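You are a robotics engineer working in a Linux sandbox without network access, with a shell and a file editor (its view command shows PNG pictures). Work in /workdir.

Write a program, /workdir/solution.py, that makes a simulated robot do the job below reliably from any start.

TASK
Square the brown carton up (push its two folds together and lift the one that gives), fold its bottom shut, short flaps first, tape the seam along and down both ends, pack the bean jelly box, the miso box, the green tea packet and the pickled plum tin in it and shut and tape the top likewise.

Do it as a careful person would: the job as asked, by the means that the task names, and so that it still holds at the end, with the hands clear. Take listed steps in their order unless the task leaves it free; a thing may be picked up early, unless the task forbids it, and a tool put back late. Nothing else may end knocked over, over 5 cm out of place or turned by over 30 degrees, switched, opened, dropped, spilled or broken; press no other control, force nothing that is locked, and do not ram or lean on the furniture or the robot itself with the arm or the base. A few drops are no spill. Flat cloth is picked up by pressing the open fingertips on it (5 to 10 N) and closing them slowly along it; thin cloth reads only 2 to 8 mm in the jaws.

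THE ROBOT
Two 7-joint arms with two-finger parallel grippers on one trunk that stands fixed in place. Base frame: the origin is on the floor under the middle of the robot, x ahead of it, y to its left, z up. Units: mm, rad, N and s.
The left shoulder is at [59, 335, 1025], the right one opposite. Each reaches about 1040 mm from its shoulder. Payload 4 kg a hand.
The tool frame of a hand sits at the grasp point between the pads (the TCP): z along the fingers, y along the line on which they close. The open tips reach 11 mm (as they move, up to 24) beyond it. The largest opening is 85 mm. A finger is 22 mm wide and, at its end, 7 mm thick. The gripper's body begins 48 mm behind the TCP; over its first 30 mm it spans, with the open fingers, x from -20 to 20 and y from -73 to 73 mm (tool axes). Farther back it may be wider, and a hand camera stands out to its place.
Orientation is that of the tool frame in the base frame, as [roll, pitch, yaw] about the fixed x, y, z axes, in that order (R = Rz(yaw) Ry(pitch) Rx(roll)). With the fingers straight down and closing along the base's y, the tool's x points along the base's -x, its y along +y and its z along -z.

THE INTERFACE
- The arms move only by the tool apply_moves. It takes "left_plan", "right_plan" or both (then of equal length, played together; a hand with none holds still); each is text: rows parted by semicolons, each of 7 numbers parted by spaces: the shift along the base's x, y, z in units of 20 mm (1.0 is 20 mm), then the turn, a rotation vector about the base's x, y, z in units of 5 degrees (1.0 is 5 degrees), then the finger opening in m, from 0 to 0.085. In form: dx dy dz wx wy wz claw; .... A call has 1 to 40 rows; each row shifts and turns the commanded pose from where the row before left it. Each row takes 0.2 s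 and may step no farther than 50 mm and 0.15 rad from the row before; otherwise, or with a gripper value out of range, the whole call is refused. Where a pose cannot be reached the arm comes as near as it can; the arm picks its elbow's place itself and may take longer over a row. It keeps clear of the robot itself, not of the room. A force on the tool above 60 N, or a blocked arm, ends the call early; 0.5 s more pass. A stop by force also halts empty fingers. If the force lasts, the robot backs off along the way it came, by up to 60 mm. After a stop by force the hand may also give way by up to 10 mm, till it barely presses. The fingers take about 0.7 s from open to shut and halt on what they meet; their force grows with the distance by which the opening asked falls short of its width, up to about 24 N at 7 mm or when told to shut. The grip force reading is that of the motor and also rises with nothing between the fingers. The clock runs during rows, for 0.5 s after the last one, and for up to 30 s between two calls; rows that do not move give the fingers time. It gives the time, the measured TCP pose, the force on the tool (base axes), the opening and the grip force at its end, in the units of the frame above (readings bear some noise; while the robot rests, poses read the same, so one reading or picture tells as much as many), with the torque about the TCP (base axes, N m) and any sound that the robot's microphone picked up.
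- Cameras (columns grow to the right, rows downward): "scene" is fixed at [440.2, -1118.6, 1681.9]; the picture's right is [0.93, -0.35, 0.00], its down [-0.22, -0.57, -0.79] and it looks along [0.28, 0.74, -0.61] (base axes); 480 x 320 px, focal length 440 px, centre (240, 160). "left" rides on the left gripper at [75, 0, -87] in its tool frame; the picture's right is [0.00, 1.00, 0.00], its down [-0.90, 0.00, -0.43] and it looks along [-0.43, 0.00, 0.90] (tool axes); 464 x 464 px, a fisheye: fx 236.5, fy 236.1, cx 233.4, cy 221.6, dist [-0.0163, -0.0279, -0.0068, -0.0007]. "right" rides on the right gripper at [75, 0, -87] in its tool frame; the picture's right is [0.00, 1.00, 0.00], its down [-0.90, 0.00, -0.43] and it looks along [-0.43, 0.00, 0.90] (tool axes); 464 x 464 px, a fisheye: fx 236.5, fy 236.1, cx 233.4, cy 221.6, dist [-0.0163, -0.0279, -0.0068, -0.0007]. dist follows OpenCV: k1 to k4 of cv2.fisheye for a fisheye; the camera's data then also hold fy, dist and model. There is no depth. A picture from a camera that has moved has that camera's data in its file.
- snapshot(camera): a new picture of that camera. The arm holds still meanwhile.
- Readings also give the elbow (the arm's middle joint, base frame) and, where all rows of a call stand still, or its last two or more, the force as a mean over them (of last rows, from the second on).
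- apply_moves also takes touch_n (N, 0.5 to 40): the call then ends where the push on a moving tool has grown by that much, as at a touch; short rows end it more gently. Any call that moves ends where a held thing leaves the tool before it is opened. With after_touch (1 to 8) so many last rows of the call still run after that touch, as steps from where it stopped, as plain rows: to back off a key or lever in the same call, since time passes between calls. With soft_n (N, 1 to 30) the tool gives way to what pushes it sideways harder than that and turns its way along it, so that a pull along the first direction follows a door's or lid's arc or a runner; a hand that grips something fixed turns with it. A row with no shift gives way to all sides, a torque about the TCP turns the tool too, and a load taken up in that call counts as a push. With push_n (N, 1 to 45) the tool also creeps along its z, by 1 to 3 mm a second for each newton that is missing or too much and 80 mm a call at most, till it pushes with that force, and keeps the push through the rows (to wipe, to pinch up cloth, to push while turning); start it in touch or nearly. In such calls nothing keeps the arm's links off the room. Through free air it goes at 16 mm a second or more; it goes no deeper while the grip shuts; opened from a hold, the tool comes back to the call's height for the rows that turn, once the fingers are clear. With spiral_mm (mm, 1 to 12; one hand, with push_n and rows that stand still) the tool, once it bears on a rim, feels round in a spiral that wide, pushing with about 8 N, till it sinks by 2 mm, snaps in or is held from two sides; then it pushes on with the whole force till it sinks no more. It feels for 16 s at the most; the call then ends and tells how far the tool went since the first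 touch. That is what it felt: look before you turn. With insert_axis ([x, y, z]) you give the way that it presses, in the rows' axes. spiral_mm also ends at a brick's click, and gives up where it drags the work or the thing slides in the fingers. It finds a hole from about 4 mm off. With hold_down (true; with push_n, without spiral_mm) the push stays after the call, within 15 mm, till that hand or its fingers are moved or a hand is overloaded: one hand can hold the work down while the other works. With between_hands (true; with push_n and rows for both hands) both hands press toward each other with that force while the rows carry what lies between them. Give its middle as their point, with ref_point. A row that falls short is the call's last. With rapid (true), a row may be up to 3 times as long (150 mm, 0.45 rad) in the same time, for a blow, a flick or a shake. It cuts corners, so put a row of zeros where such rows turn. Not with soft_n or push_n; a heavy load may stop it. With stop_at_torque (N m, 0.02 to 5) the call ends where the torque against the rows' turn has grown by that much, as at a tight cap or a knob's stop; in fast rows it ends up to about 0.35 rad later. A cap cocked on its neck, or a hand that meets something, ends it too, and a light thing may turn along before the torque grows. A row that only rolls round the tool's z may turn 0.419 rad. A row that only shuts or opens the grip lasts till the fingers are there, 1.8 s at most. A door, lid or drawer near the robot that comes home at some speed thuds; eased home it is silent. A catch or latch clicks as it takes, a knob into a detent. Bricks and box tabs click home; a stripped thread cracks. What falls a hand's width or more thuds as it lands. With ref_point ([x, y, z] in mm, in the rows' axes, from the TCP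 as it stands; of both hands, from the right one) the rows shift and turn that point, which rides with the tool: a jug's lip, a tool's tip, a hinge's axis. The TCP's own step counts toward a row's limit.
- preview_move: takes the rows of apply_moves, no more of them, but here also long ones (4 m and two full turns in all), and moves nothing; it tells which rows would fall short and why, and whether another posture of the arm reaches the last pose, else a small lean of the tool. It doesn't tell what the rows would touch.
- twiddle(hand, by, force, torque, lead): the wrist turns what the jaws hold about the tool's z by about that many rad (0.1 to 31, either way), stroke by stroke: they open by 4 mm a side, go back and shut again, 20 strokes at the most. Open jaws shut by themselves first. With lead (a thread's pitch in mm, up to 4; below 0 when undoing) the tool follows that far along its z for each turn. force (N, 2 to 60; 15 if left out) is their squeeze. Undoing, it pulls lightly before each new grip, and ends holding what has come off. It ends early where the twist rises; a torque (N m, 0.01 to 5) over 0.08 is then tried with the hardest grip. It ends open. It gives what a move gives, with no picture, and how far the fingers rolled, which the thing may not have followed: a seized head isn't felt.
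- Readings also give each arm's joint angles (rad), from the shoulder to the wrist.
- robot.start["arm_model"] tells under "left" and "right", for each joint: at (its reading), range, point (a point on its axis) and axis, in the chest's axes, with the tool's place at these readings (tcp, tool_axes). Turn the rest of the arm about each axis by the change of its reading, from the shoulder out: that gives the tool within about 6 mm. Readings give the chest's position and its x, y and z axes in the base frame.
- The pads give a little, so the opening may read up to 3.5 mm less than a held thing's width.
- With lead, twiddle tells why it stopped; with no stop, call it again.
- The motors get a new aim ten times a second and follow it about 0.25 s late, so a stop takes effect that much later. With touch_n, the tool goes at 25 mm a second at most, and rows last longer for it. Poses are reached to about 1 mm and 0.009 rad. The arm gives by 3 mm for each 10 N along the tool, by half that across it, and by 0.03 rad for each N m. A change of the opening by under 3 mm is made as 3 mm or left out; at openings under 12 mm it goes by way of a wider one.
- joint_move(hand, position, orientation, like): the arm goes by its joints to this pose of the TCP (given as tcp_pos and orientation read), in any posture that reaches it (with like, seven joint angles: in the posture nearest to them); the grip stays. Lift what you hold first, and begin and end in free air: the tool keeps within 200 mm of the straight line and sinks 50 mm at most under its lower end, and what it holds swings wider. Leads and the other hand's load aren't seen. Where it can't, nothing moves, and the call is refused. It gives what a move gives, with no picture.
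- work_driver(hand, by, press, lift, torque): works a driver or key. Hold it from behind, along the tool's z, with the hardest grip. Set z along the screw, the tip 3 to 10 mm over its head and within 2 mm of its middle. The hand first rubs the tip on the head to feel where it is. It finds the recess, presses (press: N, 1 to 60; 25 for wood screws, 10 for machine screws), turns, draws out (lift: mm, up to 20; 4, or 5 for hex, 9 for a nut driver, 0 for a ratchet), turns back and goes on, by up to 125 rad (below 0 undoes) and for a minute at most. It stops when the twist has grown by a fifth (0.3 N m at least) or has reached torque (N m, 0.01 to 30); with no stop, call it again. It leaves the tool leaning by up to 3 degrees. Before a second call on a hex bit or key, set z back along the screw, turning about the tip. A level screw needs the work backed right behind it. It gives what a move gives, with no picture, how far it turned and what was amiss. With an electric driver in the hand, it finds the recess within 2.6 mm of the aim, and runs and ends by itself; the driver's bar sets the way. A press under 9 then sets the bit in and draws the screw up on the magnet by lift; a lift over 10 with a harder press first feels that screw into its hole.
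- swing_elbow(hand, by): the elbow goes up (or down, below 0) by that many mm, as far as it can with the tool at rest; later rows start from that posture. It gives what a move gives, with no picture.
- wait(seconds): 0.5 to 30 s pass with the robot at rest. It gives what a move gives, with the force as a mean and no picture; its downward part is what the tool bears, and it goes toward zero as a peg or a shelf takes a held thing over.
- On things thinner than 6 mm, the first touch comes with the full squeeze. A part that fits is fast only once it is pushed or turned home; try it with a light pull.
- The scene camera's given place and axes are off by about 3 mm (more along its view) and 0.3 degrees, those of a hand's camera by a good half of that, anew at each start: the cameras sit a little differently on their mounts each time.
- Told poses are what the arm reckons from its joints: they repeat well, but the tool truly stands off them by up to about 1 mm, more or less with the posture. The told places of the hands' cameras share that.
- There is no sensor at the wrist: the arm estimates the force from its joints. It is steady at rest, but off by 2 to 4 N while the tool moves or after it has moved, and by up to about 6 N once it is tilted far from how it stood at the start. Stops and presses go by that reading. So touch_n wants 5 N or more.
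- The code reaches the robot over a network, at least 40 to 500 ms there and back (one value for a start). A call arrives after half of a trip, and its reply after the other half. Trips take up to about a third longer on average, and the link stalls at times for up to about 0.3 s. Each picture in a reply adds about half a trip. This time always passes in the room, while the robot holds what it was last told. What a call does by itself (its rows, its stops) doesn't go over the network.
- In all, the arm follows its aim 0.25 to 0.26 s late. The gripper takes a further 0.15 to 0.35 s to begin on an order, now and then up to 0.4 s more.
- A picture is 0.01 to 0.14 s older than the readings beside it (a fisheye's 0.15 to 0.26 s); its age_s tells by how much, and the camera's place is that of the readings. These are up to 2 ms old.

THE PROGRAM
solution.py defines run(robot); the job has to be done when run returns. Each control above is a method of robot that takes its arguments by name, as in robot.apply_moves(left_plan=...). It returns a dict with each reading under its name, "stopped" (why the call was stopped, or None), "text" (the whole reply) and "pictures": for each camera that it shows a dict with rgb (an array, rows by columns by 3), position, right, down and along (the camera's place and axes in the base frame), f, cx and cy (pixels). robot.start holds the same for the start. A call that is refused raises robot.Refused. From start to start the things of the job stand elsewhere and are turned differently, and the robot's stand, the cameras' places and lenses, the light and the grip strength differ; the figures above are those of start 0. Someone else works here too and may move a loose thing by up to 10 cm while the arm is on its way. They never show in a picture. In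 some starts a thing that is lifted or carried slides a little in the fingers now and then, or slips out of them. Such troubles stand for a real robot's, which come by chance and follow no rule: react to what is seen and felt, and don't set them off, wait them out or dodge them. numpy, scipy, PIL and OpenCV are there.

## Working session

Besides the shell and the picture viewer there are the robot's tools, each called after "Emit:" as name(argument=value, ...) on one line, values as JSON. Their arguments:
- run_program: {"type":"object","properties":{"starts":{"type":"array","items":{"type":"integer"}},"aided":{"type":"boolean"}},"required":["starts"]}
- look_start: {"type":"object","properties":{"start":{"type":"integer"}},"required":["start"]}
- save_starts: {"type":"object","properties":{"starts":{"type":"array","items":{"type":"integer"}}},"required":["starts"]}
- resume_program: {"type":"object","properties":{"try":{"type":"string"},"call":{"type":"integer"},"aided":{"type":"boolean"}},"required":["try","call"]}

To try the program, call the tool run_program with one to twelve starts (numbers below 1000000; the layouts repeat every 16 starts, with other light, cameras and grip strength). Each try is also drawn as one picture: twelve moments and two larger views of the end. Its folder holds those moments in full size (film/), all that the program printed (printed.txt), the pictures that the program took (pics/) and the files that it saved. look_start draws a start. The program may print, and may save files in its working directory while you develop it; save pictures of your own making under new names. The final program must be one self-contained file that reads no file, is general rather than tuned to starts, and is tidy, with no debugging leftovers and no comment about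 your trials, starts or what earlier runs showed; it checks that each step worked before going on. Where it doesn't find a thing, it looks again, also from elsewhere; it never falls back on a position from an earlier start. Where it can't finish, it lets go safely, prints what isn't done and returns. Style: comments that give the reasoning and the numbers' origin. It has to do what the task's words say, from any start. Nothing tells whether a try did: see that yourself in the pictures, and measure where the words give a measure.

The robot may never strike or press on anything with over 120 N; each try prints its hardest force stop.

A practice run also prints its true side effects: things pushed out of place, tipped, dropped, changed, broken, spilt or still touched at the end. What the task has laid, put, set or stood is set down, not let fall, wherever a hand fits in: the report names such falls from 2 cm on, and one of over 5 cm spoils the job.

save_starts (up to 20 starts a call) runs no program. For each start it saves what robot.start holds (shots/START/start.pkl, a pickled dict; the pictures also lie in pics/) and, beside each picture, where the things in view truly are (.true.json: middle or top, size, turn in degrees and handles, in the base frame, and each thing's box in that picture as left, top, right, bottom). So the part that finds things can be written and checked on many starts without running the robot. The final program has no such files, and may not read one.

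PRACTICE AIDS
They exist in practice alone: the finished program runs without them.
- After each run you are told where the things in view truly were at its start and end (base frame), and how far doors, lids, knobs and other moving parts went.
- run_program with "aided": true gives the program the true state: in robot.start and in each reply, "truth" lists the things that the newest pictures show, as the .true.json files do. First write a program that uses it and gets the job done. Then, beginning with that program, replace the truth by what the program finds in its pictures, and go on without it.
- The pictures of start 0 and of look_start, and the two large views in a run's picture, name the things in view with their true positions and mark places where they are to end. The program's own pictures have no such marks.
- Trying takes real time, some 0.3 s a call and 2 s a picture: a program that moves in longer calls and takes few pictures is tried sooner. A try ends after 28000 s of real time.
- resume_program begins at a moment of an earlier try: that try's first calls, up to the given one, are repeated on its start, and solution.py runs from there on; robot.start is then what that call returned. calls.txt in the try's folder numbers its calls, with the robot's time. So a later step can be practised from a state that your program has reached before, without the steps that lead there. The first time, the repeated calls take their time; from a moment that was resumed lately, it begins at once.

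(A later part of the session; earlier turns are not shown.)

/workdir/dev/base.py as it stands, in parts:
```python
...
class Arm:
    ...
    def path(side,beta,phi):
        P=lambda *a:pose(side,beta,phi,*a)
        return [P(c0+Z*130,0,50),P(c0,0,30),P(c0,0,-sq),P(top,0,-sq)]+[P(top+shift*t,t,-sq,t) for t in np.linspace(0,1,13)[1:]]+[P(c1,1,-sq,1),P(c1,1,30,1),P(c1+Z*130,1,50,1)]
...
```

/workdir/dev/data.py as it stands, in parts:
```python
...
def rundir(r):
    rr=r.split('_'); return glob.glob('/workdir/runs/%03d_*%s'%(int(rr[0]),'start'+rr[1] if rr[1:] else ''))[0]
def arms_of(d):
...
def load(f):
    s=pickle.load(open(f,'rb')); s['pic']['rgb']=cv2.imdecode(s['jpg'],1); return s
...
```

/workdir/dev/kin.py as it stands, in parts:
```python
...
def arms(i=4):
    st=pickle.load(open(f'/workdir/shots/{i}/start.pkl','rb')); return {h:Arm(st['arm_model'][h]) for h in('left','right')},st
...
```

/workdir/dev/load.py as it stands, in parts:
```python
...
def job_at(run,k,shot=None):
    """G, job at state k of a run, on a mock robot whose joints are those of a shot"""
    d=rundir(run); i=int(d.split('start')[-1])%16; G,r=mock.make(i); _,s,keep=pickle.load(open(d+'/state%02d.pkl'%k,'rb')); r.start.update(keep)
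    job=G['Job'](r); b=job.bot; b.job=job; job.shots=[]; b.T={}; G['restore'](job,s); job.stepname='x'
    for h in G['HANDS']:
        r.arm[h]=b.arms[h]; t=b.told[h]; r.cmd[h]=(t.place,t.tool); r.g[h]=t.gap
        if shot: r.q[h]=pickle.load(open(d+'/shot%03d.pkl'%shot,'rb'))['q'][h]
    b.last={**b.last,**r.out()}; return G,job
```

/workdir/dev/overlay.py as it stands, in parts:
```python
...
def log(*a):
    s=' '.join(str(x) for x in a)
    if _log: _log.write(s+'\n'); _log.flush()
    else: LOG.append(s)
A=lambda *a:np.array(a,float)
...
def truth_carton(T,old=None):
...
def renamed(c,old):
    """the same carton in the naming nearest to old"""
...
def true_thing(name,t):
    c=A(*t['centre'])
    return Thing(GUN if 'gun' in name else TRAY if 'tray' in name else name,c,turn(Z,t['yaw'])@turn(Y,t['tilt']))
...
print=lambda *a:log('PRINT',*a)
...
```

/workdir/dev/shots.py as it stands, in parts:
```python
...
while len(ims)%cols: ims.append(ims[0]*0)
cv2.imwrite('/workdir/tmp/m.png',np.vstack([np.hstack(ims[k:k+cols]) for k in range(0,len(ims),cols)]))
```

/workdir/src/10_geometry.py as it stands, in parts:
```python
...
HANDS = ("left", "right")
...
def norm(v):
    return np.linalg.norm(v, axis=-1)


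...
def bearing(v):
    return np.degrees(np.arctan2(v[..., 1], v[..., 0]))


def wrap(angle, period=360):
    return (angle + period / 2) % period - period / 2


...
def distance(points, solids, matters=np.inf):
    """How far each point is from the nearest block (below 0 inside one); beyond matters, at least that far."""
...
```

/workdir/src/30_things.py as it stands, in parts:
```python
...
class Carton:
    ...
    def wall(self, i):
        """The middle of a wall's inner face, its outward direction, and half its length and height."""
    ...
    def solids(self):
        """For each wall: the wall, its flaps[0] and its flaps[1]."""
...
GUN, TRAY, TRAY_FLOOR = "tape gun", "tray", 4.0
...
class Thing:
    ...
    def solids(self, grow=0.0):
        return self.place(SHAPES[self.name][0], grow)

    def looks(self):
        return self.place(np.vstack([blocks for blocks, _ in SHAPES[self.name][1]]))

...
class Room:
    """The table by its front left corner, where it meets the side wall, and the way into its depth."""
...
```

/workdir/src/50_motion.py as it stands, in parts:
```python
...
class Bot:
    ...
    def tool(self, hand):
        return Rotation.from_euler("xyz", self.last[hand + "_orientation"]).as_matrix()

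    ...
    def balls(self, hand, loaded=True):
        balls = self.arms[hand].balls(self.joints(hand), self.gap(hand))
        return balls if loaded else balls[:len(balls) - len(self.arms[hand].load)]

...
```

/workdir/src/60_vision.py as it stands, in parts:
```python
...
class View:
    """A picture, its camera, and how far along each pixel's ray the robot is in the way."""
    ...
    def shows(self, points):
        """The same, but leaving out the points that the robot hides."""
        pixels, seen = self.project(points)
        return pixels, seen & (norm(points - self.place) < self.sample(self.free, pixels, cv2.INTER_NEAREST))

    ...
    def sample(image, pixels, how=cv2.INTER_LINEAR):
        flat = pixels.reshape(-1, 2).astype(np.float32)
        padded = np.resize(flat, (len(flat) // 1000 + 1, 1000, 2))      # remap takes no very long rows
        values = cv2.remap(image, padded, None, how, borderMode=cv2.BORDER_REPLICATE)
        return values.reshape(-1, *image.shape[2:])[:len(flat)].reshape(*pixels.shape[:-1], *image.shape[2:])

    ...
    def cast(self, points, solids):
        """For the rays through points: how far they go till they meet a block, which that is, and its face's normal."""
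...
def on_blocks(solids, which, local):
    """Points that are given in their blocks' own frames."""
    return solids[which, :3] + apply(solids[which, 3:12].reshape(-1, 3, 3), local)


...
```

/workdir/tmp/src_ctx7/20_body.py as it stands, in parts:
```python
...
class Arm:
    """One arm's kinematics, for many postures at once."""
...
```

```bash
cd /workdir; for d in runs/053_*; do echo "## $d"; grep -E "FAILED|CRASH|!!|unconv|survey|Error" $d/log.txt | cut -c1-230 | head -9; done
```

```text
## runs/053_start100
FAILED 2 square the carton call 31 TypeError("can't multiply sequence by non-int of type 'numpy.bool'") Traceback (most recent call last):
    if bad>1 or d[0]>6 or d[1]>3 or name=='see_flaps': log('   %s%s %s call %d moved %.0fmm %.0fdeg %s %s'%('!!'*(bad>2),name,t.name,self.bot.n,*d,txt,self.bot.fit))
TypeError: can't multiply sequence by non-int of type 'numpy.bool'
CRASH       ~~~~^^
    if bad>1 or d[0]>6 or d[1]>3 or name=='see_flaps': log('   %s%s %s call %d moved %.0fmm %.0fdeg %s %s'%('!!'*(bad>2),name,t.name,self.bot.n,*d,txt,self.bot.fit))
TypeError: can't multiply sequence by non-int of type 'numpy.bool'
## runs/053_start101
   survey bean jelly box err [ 4 -3  0] 1deg tilt 0
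      unconvincing carton call 56 0.31/35/37.7 err [0 0 0] 0deg skew 92.4/92.7
      unconvincing carton call 64 0.33/53/50.5 err [2 0 0] 0deg skew 93.3/92.7
      unconvincing carton call 70 0.34/54/49.0 err [2 0 0] 0deg skew 93.5/92.7
      unconvincing carton call 76 0.33/52/49.7 err [1 0 0] 0deg skew 93.2/92.7
      unconvincing carton call 82 0.33/52/49.2 err [1 0 0] 0deg skew 93.2/92.7
      unconvincing carton call 88 0.33/51/48.2 err [2 0 0] 0deg skew 93.3/92.7
FAILED 5 shut the bottom call 90 Trouble('the carton kept moving') 
      unconvincing carton call 94 0.34/54/50.0 err [2 0 0] 0deg skew 93.4/92.7
## runs/053_start102
   survey tape gun err [-3  5  0] -0deg tilt 0
FAILED 2 square the carton call 20 Trouble('a move was stopped: stopped in row 38 (right hand): the arm was blocked (hand on something outside); the commanded pose is now the measured one') 
FAILED 2 square the carton call 26 TypeError("can't multiply sequence by non-int of type 'numpy.bool'") epare("square the carton", self.squarings)
    if bad>1 or d[0]>6 or d[1]>3 or name=='see_flaps': log('   %s%s %s call %d moved %.0fmm %.0fdeg %s %s'%('!!'*(bad>2),name,t.name,self.bot.n,*d,txt,self.bot.fit))
TypeError: can't multiply sequence by non-int of type 'numpy.bool'
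CRASH hand) if hand else self.see_carton()
    if bad>1 or d[0]>6 or d[1]>3 or name=='see_flaps': log('   %s%s %s call %d moved %.0fmm %.0fdeg %s %s'%('!!'*(bad>2),name,t.name,self.bot.n,*d,txt,self.bot.fit))
TypeError: can't multiply sequence by non-int of type 'numpy.bool'
## runs/053_start103
   survey carton err [ 1 -5 -1] 0deg skew 2.0/2.0
FAILED 4 put it in place call 63 TypeError("can't multiply sequence by non-int of type 'numpy.bool'") n = self.prepare("move the carton", plans)
    if bad>1 or d[0]>6 or d[1]>3 or name=='see_flaps': log('   %s%s %s call %d moved %.0fmm %.0fdeg %s %s'%('!!'*(bad>2),name,t.name,self.bot.n,*d,txt,self.bot.fit))
TypeError: can't multiply sequence by non-int of type 'numpy.bool'
CRASH hand) if hand else self.see_carton()
    if bad>1 or d[0]>6 or d[1]>3 or name=='see_flaps': log('   %s%s %s call %d moved %.0fmm %.0fdeg %s %s'%('!!'*(bad>2),name,t.name,self.bot.n,*d,txt,self.bot.fit))
TypeError: can't multiply sequence by non-int of type 'numpy.bool'
## runs/053_start104
      unconvincing tape gun call 5 0.51/49/0.6 err [19 17  0] -35deg tilt 0
   survey tape gun err [-1  5  0] -0deg tilt 0
FAILED 5 shut the bottom call 84 TypeError("can't multiply sequence by non-int of type 'numpy.bool'") Traceback (most recent call last):
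    if bad>1 or d[0]>6 or d[1]>3 or name=='see_flaps': log('   %s%s %s call %d moved %.0fmm %.0fdeg %s %s'%('!!'*(bad>2),name,t.name,self.bot.n,*d,txt,self.bot.fit))
TypeError: can't multiply sequence by non-int of type 'numpy.bool'
CRASH ~~~~~~~~^^
    if bad>1 or d[0]>6 or d[1]>3 or name=='see_flaps': log('   %s%s %s call %d moved %.0fmm %.0fdeg %s %s'%('!!'*(bad>2),name,t.name,self.bot.n,*d,txt,self.bot.fit))
TypeError: can't multiply sequence by non-int of type 'numpy.bool'
## runs/053_start105
FAILED 5 shut the bottom call 72 TypeError("can't multiply sequence by non-int of type 'numpy.bool'") Traceback (most recent call last):
    if bad>1 or d[0]>6 or d[1]>3 or name=='see_flaps': log('   %s%s %s call %d moved %.0fmm %.0fdeg %s %s'%('!!'*(bad>2),name,t.name,self.bot.n,*d,txt,self.bot.fit))
TypeError: can't multiply sequence by non-int of type 'numpy.bool'
CRASH ~~~~~~~~^^
    if bad>1 or d[0]>6 or d[1]>3 or name=='see_flaps': log('   %s%s %s call %d moved %.0fmm %.0fdeg %s %s'%('!!'*(bad>2),name,t.name,self.bot.n,*d,txt,self.bot.fit))
TypeError: can't multiply sequence by non-int of type 'numpy.bool'
## runs/053_start106
FAILED 2 square the carton call 26 TypeError("can't multiply sequence by non-int of type 'numpy.bool'") Traceback (most recent call last):
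    if bad>1 or d[0]>6 or d[1]>3 or name=='see_flaps': log('   %s%s %s call %d moved %.0fmm %.0fdeg %s %s'%('!!'*(bad>2),name,t.name,self.bot.n,*d,txt,self.bot.fit))
TypeError: can't multiply sequence by non-int of type 'numpy.bool'
CRASH       ~~~~^^
    if bad>1 or d[0]>6 or d[1]>3 or name=='see_flaps': log('   %s%s %s call %d moved %.0fmm %.0fdeg %s %s'%('!!'*(bad>2),name,t.name,self.bot.n,*d,txt,self.bot.fit))
TypeError: can't multiply sequence by non-int of type 'numpy.bool'
## runs/053_start107
      unconvincing carton call 6 0.30/19/19.4 err [ 2  0 -1] 0deg skew 2.0/2.0
      unconvincing miso box call 8 0.38/11/6.7 err [ 0 16  0] 90deg tilt 0
   survey tray err [-4  5  0] 0deg tilt 0
FAILED 2 square the carton call 30 TypeError("can't multiply sequence by non-int of type 'numpy.bool'") Traceback (most recent call last):
    if bad>1 or d[0]>6 or d[1]>3 or name=='see_flaps': log('   %s%s %s call %d moved %.0fmm %.0fdeg %s %s'%('!!'*(bad>2),name,t.name,self.bot.n,*d,txt,self.bot.fit))
TypeError: can't multiply sequence by non-int of type 'numpy.bool'
CRASH       ~~~~^^
    if bad>1 or d[0]>6 or d[1]>3 or name=='see_flaps': log('   %s%s %s call %d moved %.0fmm %.0fdeg %s %s'%('!!'*(bad>2),name,t.name,self.bot.n,*d,txt,self.bot.fit))
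TypeError: can't multiply sequence by non-int of type 'numpy.bool'
## runs/053_start108
   survey bean jelly box err [ 3 -5  0] -0deg tilt 0
   survey miso box err [ 2 -4  0] -0deg tilt 0
FAILED 2 square the carton call 22 TypeError("can't multiply sequence by non-int of type 'numpy.bool'") ception occurred:
    if bad>1 or d[0]>6 or d[1]>3 or name=='see_flaps': log('   %s%s %s call %d moved %.0fmm %.0fdeg %s %s'%('!!'*(bad>2),name,t.name,self.bot.n,*d,txt,self.bot.fit))
TypeError: can't multiply sequence by non-int of type 'numpy.bool'
CRASH ~~~~~~~~~~~~^^
    if bad>1 or d[0]>6 or d[1]>3 or name=='see_flaps': log('   %s%s %s call %d moved %.0fmm %.0fdeg %s %s'%('!!'*(bad>2),name,t.name,self.bot.n,*d,txt,self.bot.fit))
TypeError: can't multiply sequence by non-int of type 'numpy.bool'
## runs/053_start109
      unconvincing miso box call 4 0.00/0/0.0 err [-126  -74    0] -22deg tilt 0
   survey carton err [ 6  1 -1] 0deg skew 2.0/2.0
   survey tray err [-35 -36   0] 0deg tilt 0
   survey bean jelly box err [4 2 0] 1deg tilt 0
   survey green tea packet err [5 0 0] 0deg tilt 0
   survey pickled plum tin err [5 1 0] -0deg tilt 0
FAILED 2 square the carton call 26 TypeError("can't multiply sequence by non-int of type 'numpy.bool'") Traceback (most recent call last):
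    if bad>1 or d[0]>6 or d[1]>3 or name=='see_flaps': log('   %s%s %s call %d moved %.0fmm %.0fdeg %s %s'%('!!'*(bad>2),name,t.name,self.bot.n,*d,txt,self.bot.fit))
TypeError: can't multiply sequence by non-int of type 'numpy.bool'
## runs/053_start110
      unconvincing carton call 5 0.30/7/4.4 err [ 13 -63  -1] 89deg skew 2.0/2.0
      unconvincing tray call 7 0.34/7/5.5 err [24 16  0] -89deg tilt 0
      unconvincing tray call 9 0.38/10/5.7 err [26 15  0] -89deg tilt 0
      unconvincing miso box call 11 0.19/-4/2.4 err [ 3 19  0] 2deg tilt 0
      unconvincing green tea packet call 13 0.34/5/4.6 err [ 1 -1  0] -0deg tilt 0
      unconvincing green tea packet call 15 0.40/8/5.5 err [1 0 0] 0deg tilt 0
   survey tape gun err [-3 -3  0] -1deg tilt 0
FAILED 2 square the carton call 41 TypeError("can't multiply sequence by non-int of type 'numpy.bool'") Traceback (most recent call last):
    if bad>1 or d[0]>6 or d[1]>3 or name=='see_flaps': log('   %s%s %s call %d moved %.0fmm %.0fdeg %s %s'%('!!'*(bad>2),name,t.name,self.bot.n,*d,txt,self.bot.fit))
## runs/053_start115
   survey carton err [-5  0 -1] 1deg skew 2.0/2.0
FAILED 5 shut the bottom call 84 TypeError("can't multiply sequence by non-int of type 'numpy.bool'") Traceback (most recent call last):
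    if bad>1 or d[0]>6 or d[1]>3 or name=='see_flaps': log('   %s%s %s call %d moved %.0fmm %.0fdeg %s %s'%('!!'*(bad>2),name,t.name,self.bot.n,*d,txt,self.bot.fit))
TypeError: can't multiply sequence by non-int of type 'numpy.bool'
CRASH ~~~~~~~~^^
    if bad>1 or d[0]>6 or d[1]>3 or name=='see_flaps': log('   %s%s %s call %d moved %.0fmm %.0fdeg %s %s'%('!!'*(bad>2),name,t.name,self.bot.n,*d,txt,self.bot.fit))
TypeError: can't multiply sequence by non-int of type 'numpy.bool'
```

```bash
cd /workdir && sed -i "s/'!!'\*(bad>2)/'!!'*int(bad>2)/" dev/overlay.py && cat > dev/multi.py <<'EOF'
import sys,glob,pickle,cv2,numpy as np
# dev/multi.py RUN_START:n,n RUN_START:n ... [scale] [cols]
a=[x for x in sys.argv[1:] if ':' in x]; o=[float(x) for x in sys.argv[1:] if ':' not in x]+[None,None]; sc=o[0] or 1; cols=int(o[1] or 4); ims=[]
for x in a:
    r,ns=x.split(':'); rr=r.split('_'); d=glob.glob('/workdir/runs/%03d_*%s'%(int(rr[0]),'start'+rr[1] if rr[1:] else ''))[0]
    for n in ns.split(','):
        s=pickle.load(open(d+'/shot%03d.pkl'%int(n),'rb')); im=cv2.resize(cv2.imdecode(s['jpg'],1)[...,::-1],None,fx=sc,fy=sc,interpolation=cv2.INTER_AREA if sc<1 else cv2.INTER_CUBIC).copy(); cv2.putText(im,'%s:%s%s'%(r,n,s['cam'][0]),(3,14),0,.5,(0,255,255)); ims.append(im)
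h=max(i.shape[0] for i in ims); w=max(i.shape[1] for i in ims); ims=[np.pad(i,((0,h-i.shape[0]),(0,w-i.shape[1]),(0,0))) for i in ims]; cols=min(cols,len(ims)); ims+=[ims[0]*0]*(-len(ims)%cols)
cv2.imwrite('/workdir/tmp/m.png',np.vstack([np.hstack(ims[k:k+cols]) for k in range(0,len(ims),cols)]))
EOF
for s in 101 107 109 110; do echo $s $(ls runs/053_start$s | grep shot | head -12 | tr -d 'a-z.'); grep room runs/053_start$s/log.txt; done; cat runs/053_start102/log.txt | cut -c1-200 | head -22
```

```text
101 004 005 012 013 015 016 028 029 033 034 040 041
room [490. 490. 740.] 0.0 {'left': array([0. , 0.1]), 'right': array([0. , 0.1])}
107 005 006 008 010 014 015 017 018 029 030
room [ 72.5 709.5 740. ] 44.0 {'left': array([0.1, 0.1]), 'right': array([0.1, 0.2])}
109 003 004 006 010 011 013 014 025 026
room [127.  699.6 740. ] 43.0 {'left': array([0. , 0.1]), 'right': array([0.1, 0.1])}
110 004 005 007 009 011 013 015 017 024 025 027 028
room [495. 490. 740.] 0.0 {'left': array([0.1, 0.1]), 'right': array([0., 0.])}
== 0 find the things  call 0  t=0
 plan look =1.00 1.00 1s ['l az152 ln14']
 plan look =1.00 1.00 0s ['r az-156 ln14']
room [490. 480. 740.] 0.0 {'left': array([0.1, 0.1]), 'right': array([0.1, 0.1])}
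   survey tape gun err [-3  5  0] -0deg tilt 0
== 1 choose where to work  call 5  t=9
   spot [ 610. -140.  740.] -45.0
== 2 square the carton  call 5  t=9
 plan square the carton =0.74 0.52>0.52>0.61>0.61>0.61>0.63 0.61>0.71>0.72>0.74>0.74>0.74 48s ['l az90 ln44', 'r az-100 ln41']
   13    51 hover     L e[0 0 1] F[ 0 -2  4] g0 R e[0 0 0] F[ 0 -2  0] g36 
   16    54 down      L e[0 0 0] F[ 0 -1  3] g0 R e[-1  0 -1] F[-1 -2  2] g36 
   17    55 low       L e[1 0 7] F[-3  0 11] g0 R e[0 0 0] F[ 0 -2  1] g36 
   18    58 squeeze   L e[ 4  3 12] F[-1  7 17] g0 R e[ 0 -5  0] F[ 0 -7  0] g37 
   19    63 crack     L e[ 4  1 13] F[-2  6 19] g0 R e[ 0 -8 -1] F[  0 -10  -1] g38 
   20    72 raise     L e[16 19 18] F[ 1 -1  2] g0 R e[-10 -42  -9] F[-1 -2  1] g36 stopped in row 38 (right hand): the arm was blocked (hand on something outside)
FAILED 2 square the carton call 20 Trouble('a move was stopped: stopped in row 38 (right hand): the arm was blocked (hand on something outside); the commanded pose is now the measured one') 
PRINT As I went to square the carton: a move was stopped: stopped in row 38 (right hand): the arm was blocked (hand on something outside); the commanded pose is now the measured one.
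== 2 square the carton  call 22  t=89 AGAIN
 plan square the carton =0.74 0.31>0.47>0.51>0.55>0.55>0.55 0.45>0.55>0.66>0.72>0.72>0.74 31s ['l az91 ln43', 'r az-101 ln41']
FAILED 2 square the carton call 26 TypeError("can't multiply sequence by non-int of type 'numpy.bool'") epare("square the carton", self.squarings)
  File "solution.py", line 1722, in prepare
    if unmoved():
```

```bash
cd /workdir && python3 dev/multi.py 53_110:4,5,7,11 53_109:3,4 53_107:5,6 53_101:55,56 53_102:14,15 0.85
```

```text
(no output)
```

View /workdir/tmp/m.png

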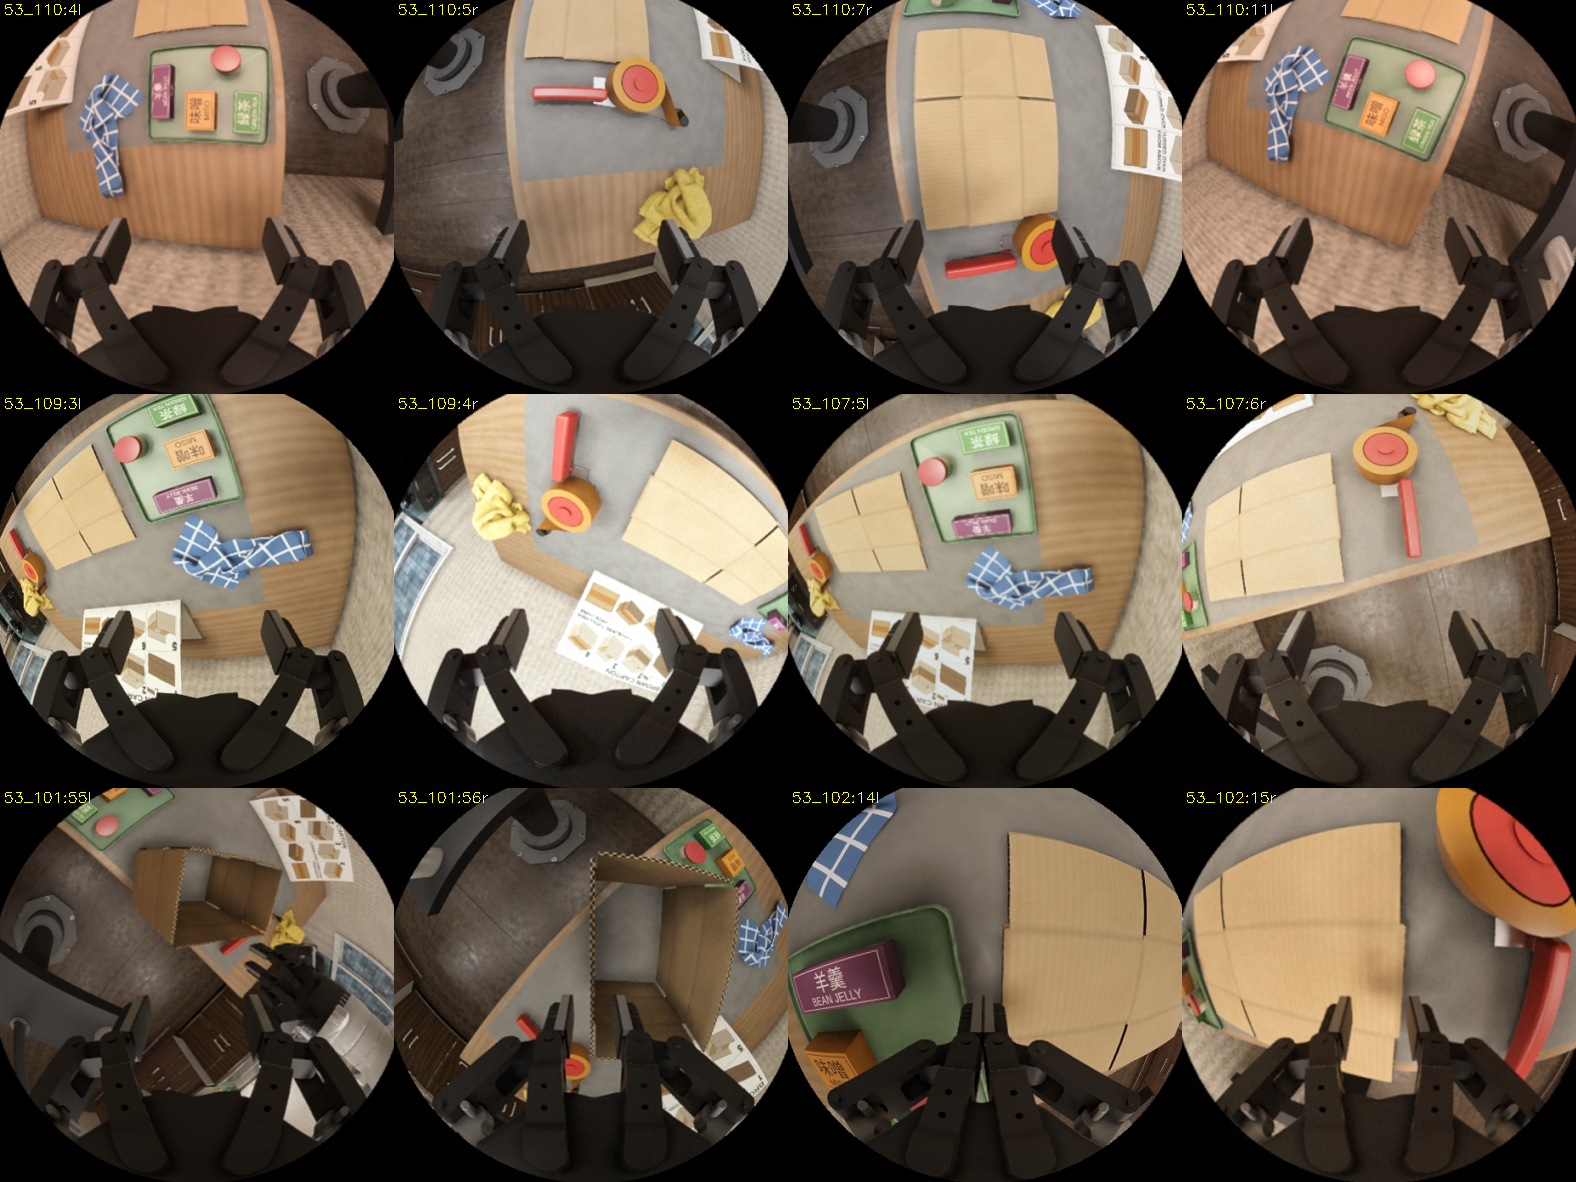

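```bash
cd /workdir && cat > dev/data.py <<'EOF'
"""looks of earlier runs: groups of shots taken at one moment, with the truth"""
import sys,glob,pickle,os,json; sys.path.insert(0,'/workdir/dev'); os.environ['OMP_NUM_THREADS']=os.environ['OPENBLAS_NUM_THREADS']='1'
import numpy as np, build, cv2
G={}; exec(compile(build.dev(99,verbose=False,mock=True),'sol','exec'),G); G['find']=G['_find']; globals().update({k:v for k,v in G.items() if not k.startswith('__') and k!='print'})
def rundir(r):
    rr=r.split('_'); return glob.glob('/workdir/runs/%03d_*%s'%(int(rr[0]),'start'+rr[1] if rr[1:] else ''))[0]
def number(d): return int(d.split('start')[-1])
def arms_of(d):
    keep=pickle.load(open(sorted(glob.glob(d+'/state*.pkl'))[0],'rb'))[2]; return {h:Arm(keep,h) for h in HANDS}
def layout(d): return json.load(open('/workdir/dev/layouts/%d.json'%(number(d)%16)))
def room_of(d):
    r=layout(d)['room']; return Room(np.array(r[0]),r[1])
def back(o):
    if isinstance(o,tuple) and len(o)==3 and isinstance(o[0],str) and o[0]=='@':
        x=object.__new__(G[o[1]]); x.__dict__.update(back(o[2])); return x
    if isinstance(o,dict): return {k:back(v) for k,v in o.items()}
    return o
def load(f):
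    s=pickle.load(open(f,'rb')); s['pic']['rgb']=cv2.imdecode(s['jpg'],1)
    if 'state' in s: s['state']=back(s['state']); s['carton']=s['state']['carton']
    elif s['carton']: s['carton']=back(('@','Carton',s['carton']))
    return s
def shot(r,n): return load(rundir(r)+'/shot%03d.pkl'%n)
def groups(d):
    out=[]
    for f in sorted(glob.glob(d+'/shot*.pkl')):
        s=load(f)
        if out and out[-1][-1]['n']==s['n']-1 and s['cam'] not in [o['cam'] for o in out[-1]]: out[-1].append(s)
        else: out.append([s])
    return out
def truth(g):
    T={}
    for s in g: T.update(s['truth'])
    return T
def as_carton(c): return c
def balls_of(s,arms): return np.vstack([arms[h].balls(s['q'][h],s['gap'][h]) for h in HANDS])
EOF
cat > tmp/a.py <<'EOF'
import sys; sys.path.insert(0,'dev')
from data import *
for n in (12,15):
  g=[shot('53_102',n-1),shot('53_102',n)]; T=truth(g); c=truth_carton(T); st=g[1]['state']; c=renamed(c,st['carton']); tray=true_thing('tray',T['green tray'])
  print(c.centre,st['carton'].centre,tray.centre,st['things'][TRAY].centre,bearing(tray.axes[:,0]),bearing(st['things'][TRAY].axes[:,0]))
p=st['_told']['left']; print(p.place,p.tool)
tips=np.array([p.place+p.tool@A(x,y,23.5) for x in(-11,11) for y in(-7.3,7.3)])-30*Z
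print((tips-c.wall(0)[0])@c.axes,'\n',(tips-tray.centre)@tray.axes)
EOF
ls runs/053_start102 | grep shot | tr '\n' ' '; python3 tmp/a.py
```

```text
shot004.pkl shot005.pkl shot011.pkl shot012.pkl shot014.pkl shot015.pkl shot025.pkl shot026.pkl [ 655.6 -169.1  746.3] [ 655.1 -169.7  745.8] [646. 144. 747.] [648.4 146.5 747. ] -92.0 -91.4550080792953
[ 655.6 -169.1  746.3] [ 656.4 -167.1  745.8] [646. 144. 747.] [648.4 146.5 747. ] -92.0 -91.4550080792953
[688.1  35.5 795.8] [[ 1.  -0.2  0.1]
 [-0.2 -1.  -0.1]
 [ 0.1  0.1 -1. ]]
[[136.3  -3.7 -12.2]
 [121.9  -1.9 -12.1]
 [136.9  -0.7   9.6]
 [122.4   1.1   9.7]] 
 [[101.7  38.9  -6.7]
 [116.   36.9  -4.9]
 [104.3  60.6  -3.7]
 [118.7  58.6  -1.9]]
```

Emit:
save_starts(starts=[200,201,202,203,204,205,206,207,208,209,210,211,212,213,214,215,216,217,218,219])

```text
shots/200: start.pkl, pics/000_scene.true.json, pics/000_right.true.json, pics/000_left.true.json
shots/201: start.pkl, pics/000_scene.true.json, pics/000_right.true.json, pics/000_left.true.json
shots/202: start.pkl, pics/000_scene.true.json, pics/000_right.true.json, pics/000_left.true.json
shots/203: start.pkl, pics/000_scene.true.json, pics/000_right.true.json, pics/000_left.true.json
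shots/204: start.pkl, pics/000_scene.true.json, pics/000_right.true.json, pics/000_left.true.json
shots/205: start.pkl, pics/000_scene.true.json, pics/000_right.true.json, pics/000_left.true.json
shots/206: start.pkl, pics/000_scene.true.json, pics/000_right.true.json, pics/000_left.true.json
shots/207: start.pkl, pics/000_scene.true.json, pics/000_right.true.json, pics/000_left.true.json
shots/208: start.pkl, pics/000_scene.true.json, pics/000_right.true.json, pics/000_left.true.json
shots/209: start.pkl, pics/000_scene.true.json, pics/000_right.true.json, pics/000_left.true.json
shots/210: start.pkl, pics/000_scene.true.json, pics/000_right.true.json, pics/000_left.true.json
shots/211: start.pkl, pics/000_scene.true.json, pics/000_right.true.json, pics/000_left.true.json
shots/212: start.pkl, pics/000_scene.true.json, pics/000_right.true.json, pics/000_left.true.json
shots/213: start.pkl, pics/000_scene.true.json, pics/000_right.true.json, pics/000_left.true.json
shots/214: start.pkl, pics/000_scene.true.json, pics/000_right.true.json, pics/000_left.true.json
shots/215: start.pkl, pics/000_scene.true.json, pics/000_right.true.json, pics/000_left.true.json
shots/216: start.pkl, pics/000_scene.true.json, pics/000_right.true.json, pics/000_left.true.json
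shots/217: start.pkl, pics/000_scene.true.json, pics/000_right.true.json, pics/000_left.true.json
shots/218: start.pkl, pics/000_scene.true.json, pics/000_right.true.json, pics/000_left.true.json
shots/219: start.pkl, pics/000_scene.true.json, pics/000_right.true.json, pics/000_left.true.json
```

```bash
cd /workdir && cat > tmp/c.py <<'EOF'
import sys; sys.path.insert(0,'dev')
from data import *
rng=np.random.default_rng(0); rows=[]
def things(i):
    L=json.load(open('dev/layouts/%d.json'%(i%16))); T=L['T']; c=truth_carton(T); c.flaps=np.nan_to_num(c.flaps)
    return Room(np.array(L['room'][0]),L['room'][1]),[c]+[true_thing(n,T[n]) for n in ('red tape gun','green tray',*GOODS)]
def measure(i,cam,pic,balls):
    room,th=things(i); v=View(pic,balls); S=np.vstack([t.solids() for t in th]); out={}
    def med(p,solids):
        px,ok=v.shows(p); ok&=v.cast(p,solids)[0]>norm(p-v.place)-4
        return np.median(v.sample(v.rgb,px[ok]),0) if ok.sum()>25 else None
    p=room.corner+room.deep*rng.uniform(60,380,(3000,1))-room.leftward*rng.uniform(450,1000,(3000,1)); out['mat']=med(p[distance(p,S)>15],S)
    p=room.corner+room.deep*rng.uniform(30,250,(3000,1))-room.leftward*rng.uniform(20,150,(3000,1)); out['wood']=med(p[distance(p,S)>15],S)
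    for t in th:
        L=t.looks()
        for colour in set(t.colours):
            k=rng.choice([j for j,c in enumerate(t.colours) if c==colour],300); p=on_blocks(L,k,L[k,12:]*rng.uniform((-.8,-.8,1),(.8,.8,1),(300,3)))
            out[t.name[:4]+colour[:3]]=med(p,np.vstack([x.looks() for x in th]))
    p=np.column_stack([rng.uniform(150,320,100),rng.uniform(375,420,100)]); out['hand']=np.median(v.sample(v.rgb,p),0)
    rows.append((i,cam,out))
for d in sorted(glob.glob('shots/*')):
    i=int(d[6:]); st=pickle.load(open(d+'/start.pkl','rb')); balls=np.vstack([Arm(st,h).balls(np.array(st[h+'_joint angles']),85) for h in HANDS])
    for h in HANDS: measure(i,h,st['pictures'][h],balls)
for d in sorted(glob.glob('runs/053_*')):
    arms=arms_of(d)
    for f in sorted(glob.glob(d+'/shot*.pkl'))[:2]:
        s=load(f); measure(number(d),s['cam'],s['pic'],balls_of(s,arms))
pickle.dump(rows,open('tmp/tints.pkl','wb'))
EOF
python3 tmp/c.py; cat > tmp/c2.py <<'EOF'
import pickle,numpy as np
np.set_printoptions(precision=2,suppress=True,linewidth=200)
rows=pickle.load(open('tmp/tints.pkl','rb'))
def tint(c,k): 
    x=c/255; l=np.log((c+6)) - k*np.log(1.04-x); return l[:2]-l[1:]
for k in (0,.15,.3):
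  print('shoulder',k)
  m=np.array([tint(o['mat'],k) for _,_,o in rows if o['mat'] is not None]); print('mat',len(m),np.percentile(m,[0,5,50,95,100],axis=0).T.ravel(),'corr',np.corrcoef(m.T)[0,1])
  for key in rows[0][2]:
    t=np.array([tint(o[key],k)-tint(o['mat'],k) for _,_,o in rows if o[key] is not None and o['mat'] is not None]); h=np.degrees(np.arctan2(t[:,1],t[:,0])); h=(h+90)%360-90
    if key!='mat': print('  ',key.ljust(8),len(t),'hue',np.percentile(h,[0,5,50,95,100]).round(),'size',np.percentile(np.hypot(*t.T),[0,5,50,95,100]))
print(np.percentile([o['mat'].mean() for _,_,o in rows if o['mat'] is not None],[0,5,50,95,100]))
EOF
python3 tmp/c2.py
```

```text
shoulder 0
mat 96 [-0.01  0.02  0.06  0.11  0.16  0.03  0.04  0.09  0.14  0.18] corr 0.6427268157395453
   wood     76 hue [50. 52. 54. 56. 59.] size [0.27 0.28 0.31 0.34 0.36]
   cartcar  94 hue [ 60.  63.  65. 112. 158.] size [0.03 0.09 0.2  0.26 0.32]
   tapered  56 hue [ 2.  4.  8. 16. 50.] size [0.04 0.53 0.77 0.96 1.05]
   tapeora  51 hue [17. 49. 63. 73. 75.] size [0.07 0.41 0.63 0.83 0.88]
   traygre  84 hue [103. 115. 132. 156. 164.] size [0.09 0.1  0.23 0.3  0.33]
   beanpur  75 hue [-42. -41. -38. -35. -32.] size [0.26 0.27 0.36 0.48 0.58]
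   misoora  82 hue [53. 56. 62. 70. 86.] size [0.22 0.24 0.49 0.7  0.8 ]
   greedee  82 hue [123. 127. 133. 139. 142.] size [0.22 0.25 0.33 0.39 0.42]
   pickred  82 hue [-21. -15.  -4.  -2.  -0.] size [0.17 0.23 0.68 0.87 0.9 ]
   hand     96 hue [-28.  16.  46.  58.  65.] size [0.02 0.05 0.09 0.15 0.18]
shoulder 0.15
mat 96 [-0.01  0.03  0.08  0.15  0.22  0.04  0.06  0.12  0.17  0.21] corr 0.6358742781041703
   wood     76 hue [46. 48. 51. 54. 55.] size [0.31 0.32 0.34 0.37 0.37]
   cartcar  94 hue [ 39.  46.  57.  92. 144.] size [0.1  0.19 0.31 0.38 0.45]
   tapered  56 hue [ 0.  2.  6. 12. 54.] size [0.04 0.75 0.97 1.14 1.2 ]
   tapeora  51 hue [15. 40. 55. 66. 68.] size [0.06 0.52 0.75 0.94 0.97]
   traygre  84 hue [106. 120. 136. 150. 156.] size [0.11 0.13 0.27 0.33 0.35]
   beanpur  75 hue [-48. -41. -38. -35. -33.] size [0.33 0.36 0.43 0.54 0.64]
   misoora  82 hue [42. 45. 54. 59. 86.] size [0.31 0.37 0.59 0.82 0.89]
   greedee  82 hue [124. 129. 134. 139. 140.] size [0.31 0.36 0.43 0.53 0.59]
   pickred  82 hue [-12.  -9.  -4.  -2.  -1.] size [0.3  0.41 0.89 1.06 1.18]
   hand     96 hue [-67.   1.  45.  66. 216.] size [0.   0.03 0.06 0.14 0.17]
shoulder 0.3
mat 96 [-0.02  0.03  0.1   0.21  0.36  0.04  0.07  0.14  0.21  0.24] corr 0.6712195033099572
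   wood     76 hue [39. 45. 49. 52. 53.] size [0.35 0.35 0.38 0.42 0.43]
   cartcar  94 hue [ 31.  39.  53.  86. 141.] size [0.17 0.28 0.4  0.57 0.66]
   tapered  56 hue [-1.  0.  5. 11. 61.] size [0.03 0.94 1.18 1.41 1.58]
   tapeora  51 hue [12. 35. 50. 63. 65.] size [0.06 0.63 0.9  1.09 1.2 ]
   traygre  84 hue [109. 122. 138. 148. 152.] size [0.12 0.17 0.32 0.39 0.41]
   beanpur  75 hue [-52. -41. -38. -36. -33.] size [0.4  0.44 0.51 0.62 0.7 ]
   misoora  82 hue [35. 39. 48. 55. 85.] size [0.41 0.47 0.73 0.95 1.04]
   greedee  82 hue [124. 130. 134. 139. 143.] size [0.37 0.42 0.53 0.73 0.93]
   pickred  82 hue [-10.  -8.  -4.  -3.  -2.] size [0.42 0.59 1.1  1.42 1.54]
   hand     96 hue [-87. -37.  43. 220. 253.] size [0.   0.01 0.04 0.13 0.21]
[124.8  128.08 157.39 203.65 232.56]
```

```bash
cd /workdir && cat > tmp/a.py <<'EOF'
import sys; sys.path.insert(0,'dev')
from data import *
for i in range(16):
    L=json.load(open('dev/layouts/%d.json'%i)); T=L['T']; c=truth_carton(T); r=Room(np.array(L['room'][0]),L['room'][1]); f=lambda p:'%4d %5d'%((p-r.corner)@r.deep,(p-r.corner)@r.leftward)
    print('%2d'%i,'tray',f(A(*T['green tray']['centre'])),'%4d'%wrap(T['green tray']['yaw']-r.yaw),'| carton',f(c.centre),'%4d'%wrap(bearing(c.axes[:,2])-r.yaw),'| gun',f(A(*T['red tape gun']['centre'])),'%4d'%wrap(T['red tape gun']['yaw']-r.yaw))
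EOF
python3 tmp/a.py; python3 -c "
import json;print(json.load(open('/workdir/dev/layouts/0.json'))['T']['green tray'])"
```

```text
 0 tray  163  -324  -95 | carton  208  -643  -17 | gun  212  -973   14
 1 tray  162  -278  168 | carton  157  -662  -13 | gun  196  -949    5
 2 tray  135  -306    4 | carton  150  -698  -12 | gun  204  -980   -1
 3 tray  154  -276   19 | carton  169  -654  -14 | gun  208  -993    4
 4 tray  165  -325  -90 | carton  165  -691   -3 | gun  223 -1019   -7
 5 tray  150  -335  -90 | carton  211  -643    8 | gun  242  -955  -13
 6 tray  151  -345  -91 | carton  166  -658   -9 | gun  203  -941   -3
 7 tray  146  -315  101 | carton  187  -679    0 | gun  218  -980   -4
 8 tray  164  -261  -12 | carton  181  -637  -23 | gun  219  -926   -6
 9 tray  162  -360  -89 | carton  193  -706    5 | gun  212  -969  -22
10 tray  156  -310  -90 | carton  167  -629   17 | gun  214  -924    1
11 tray  159  -335  -92 | carton  193  -673   -8 | gun  195  -967   -8
12 tray  153  -320  -93 | carton  191  -696  -25 | gun  218  -979   -9
13 tray  162  -345  -88 | carton  194  -674    1 | gun  233  -978    5
14 tray  163  -344  -94 | carton  188  -679   -2 | gun  224  -926   -3
15 tray  156  -370  -89 | carton  213  -717   -4 | gun  224  -991   -2
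{'name': 'green tray', 'centre': [654.0, 160.0, 747.0], 'size': [200.0, 240.0, 14.0], 'yaw': -95.0, 'tilt': 0, 'foot_top_z': [740.0, 754.0], 'box': [319, 206, 404, 302]}
```

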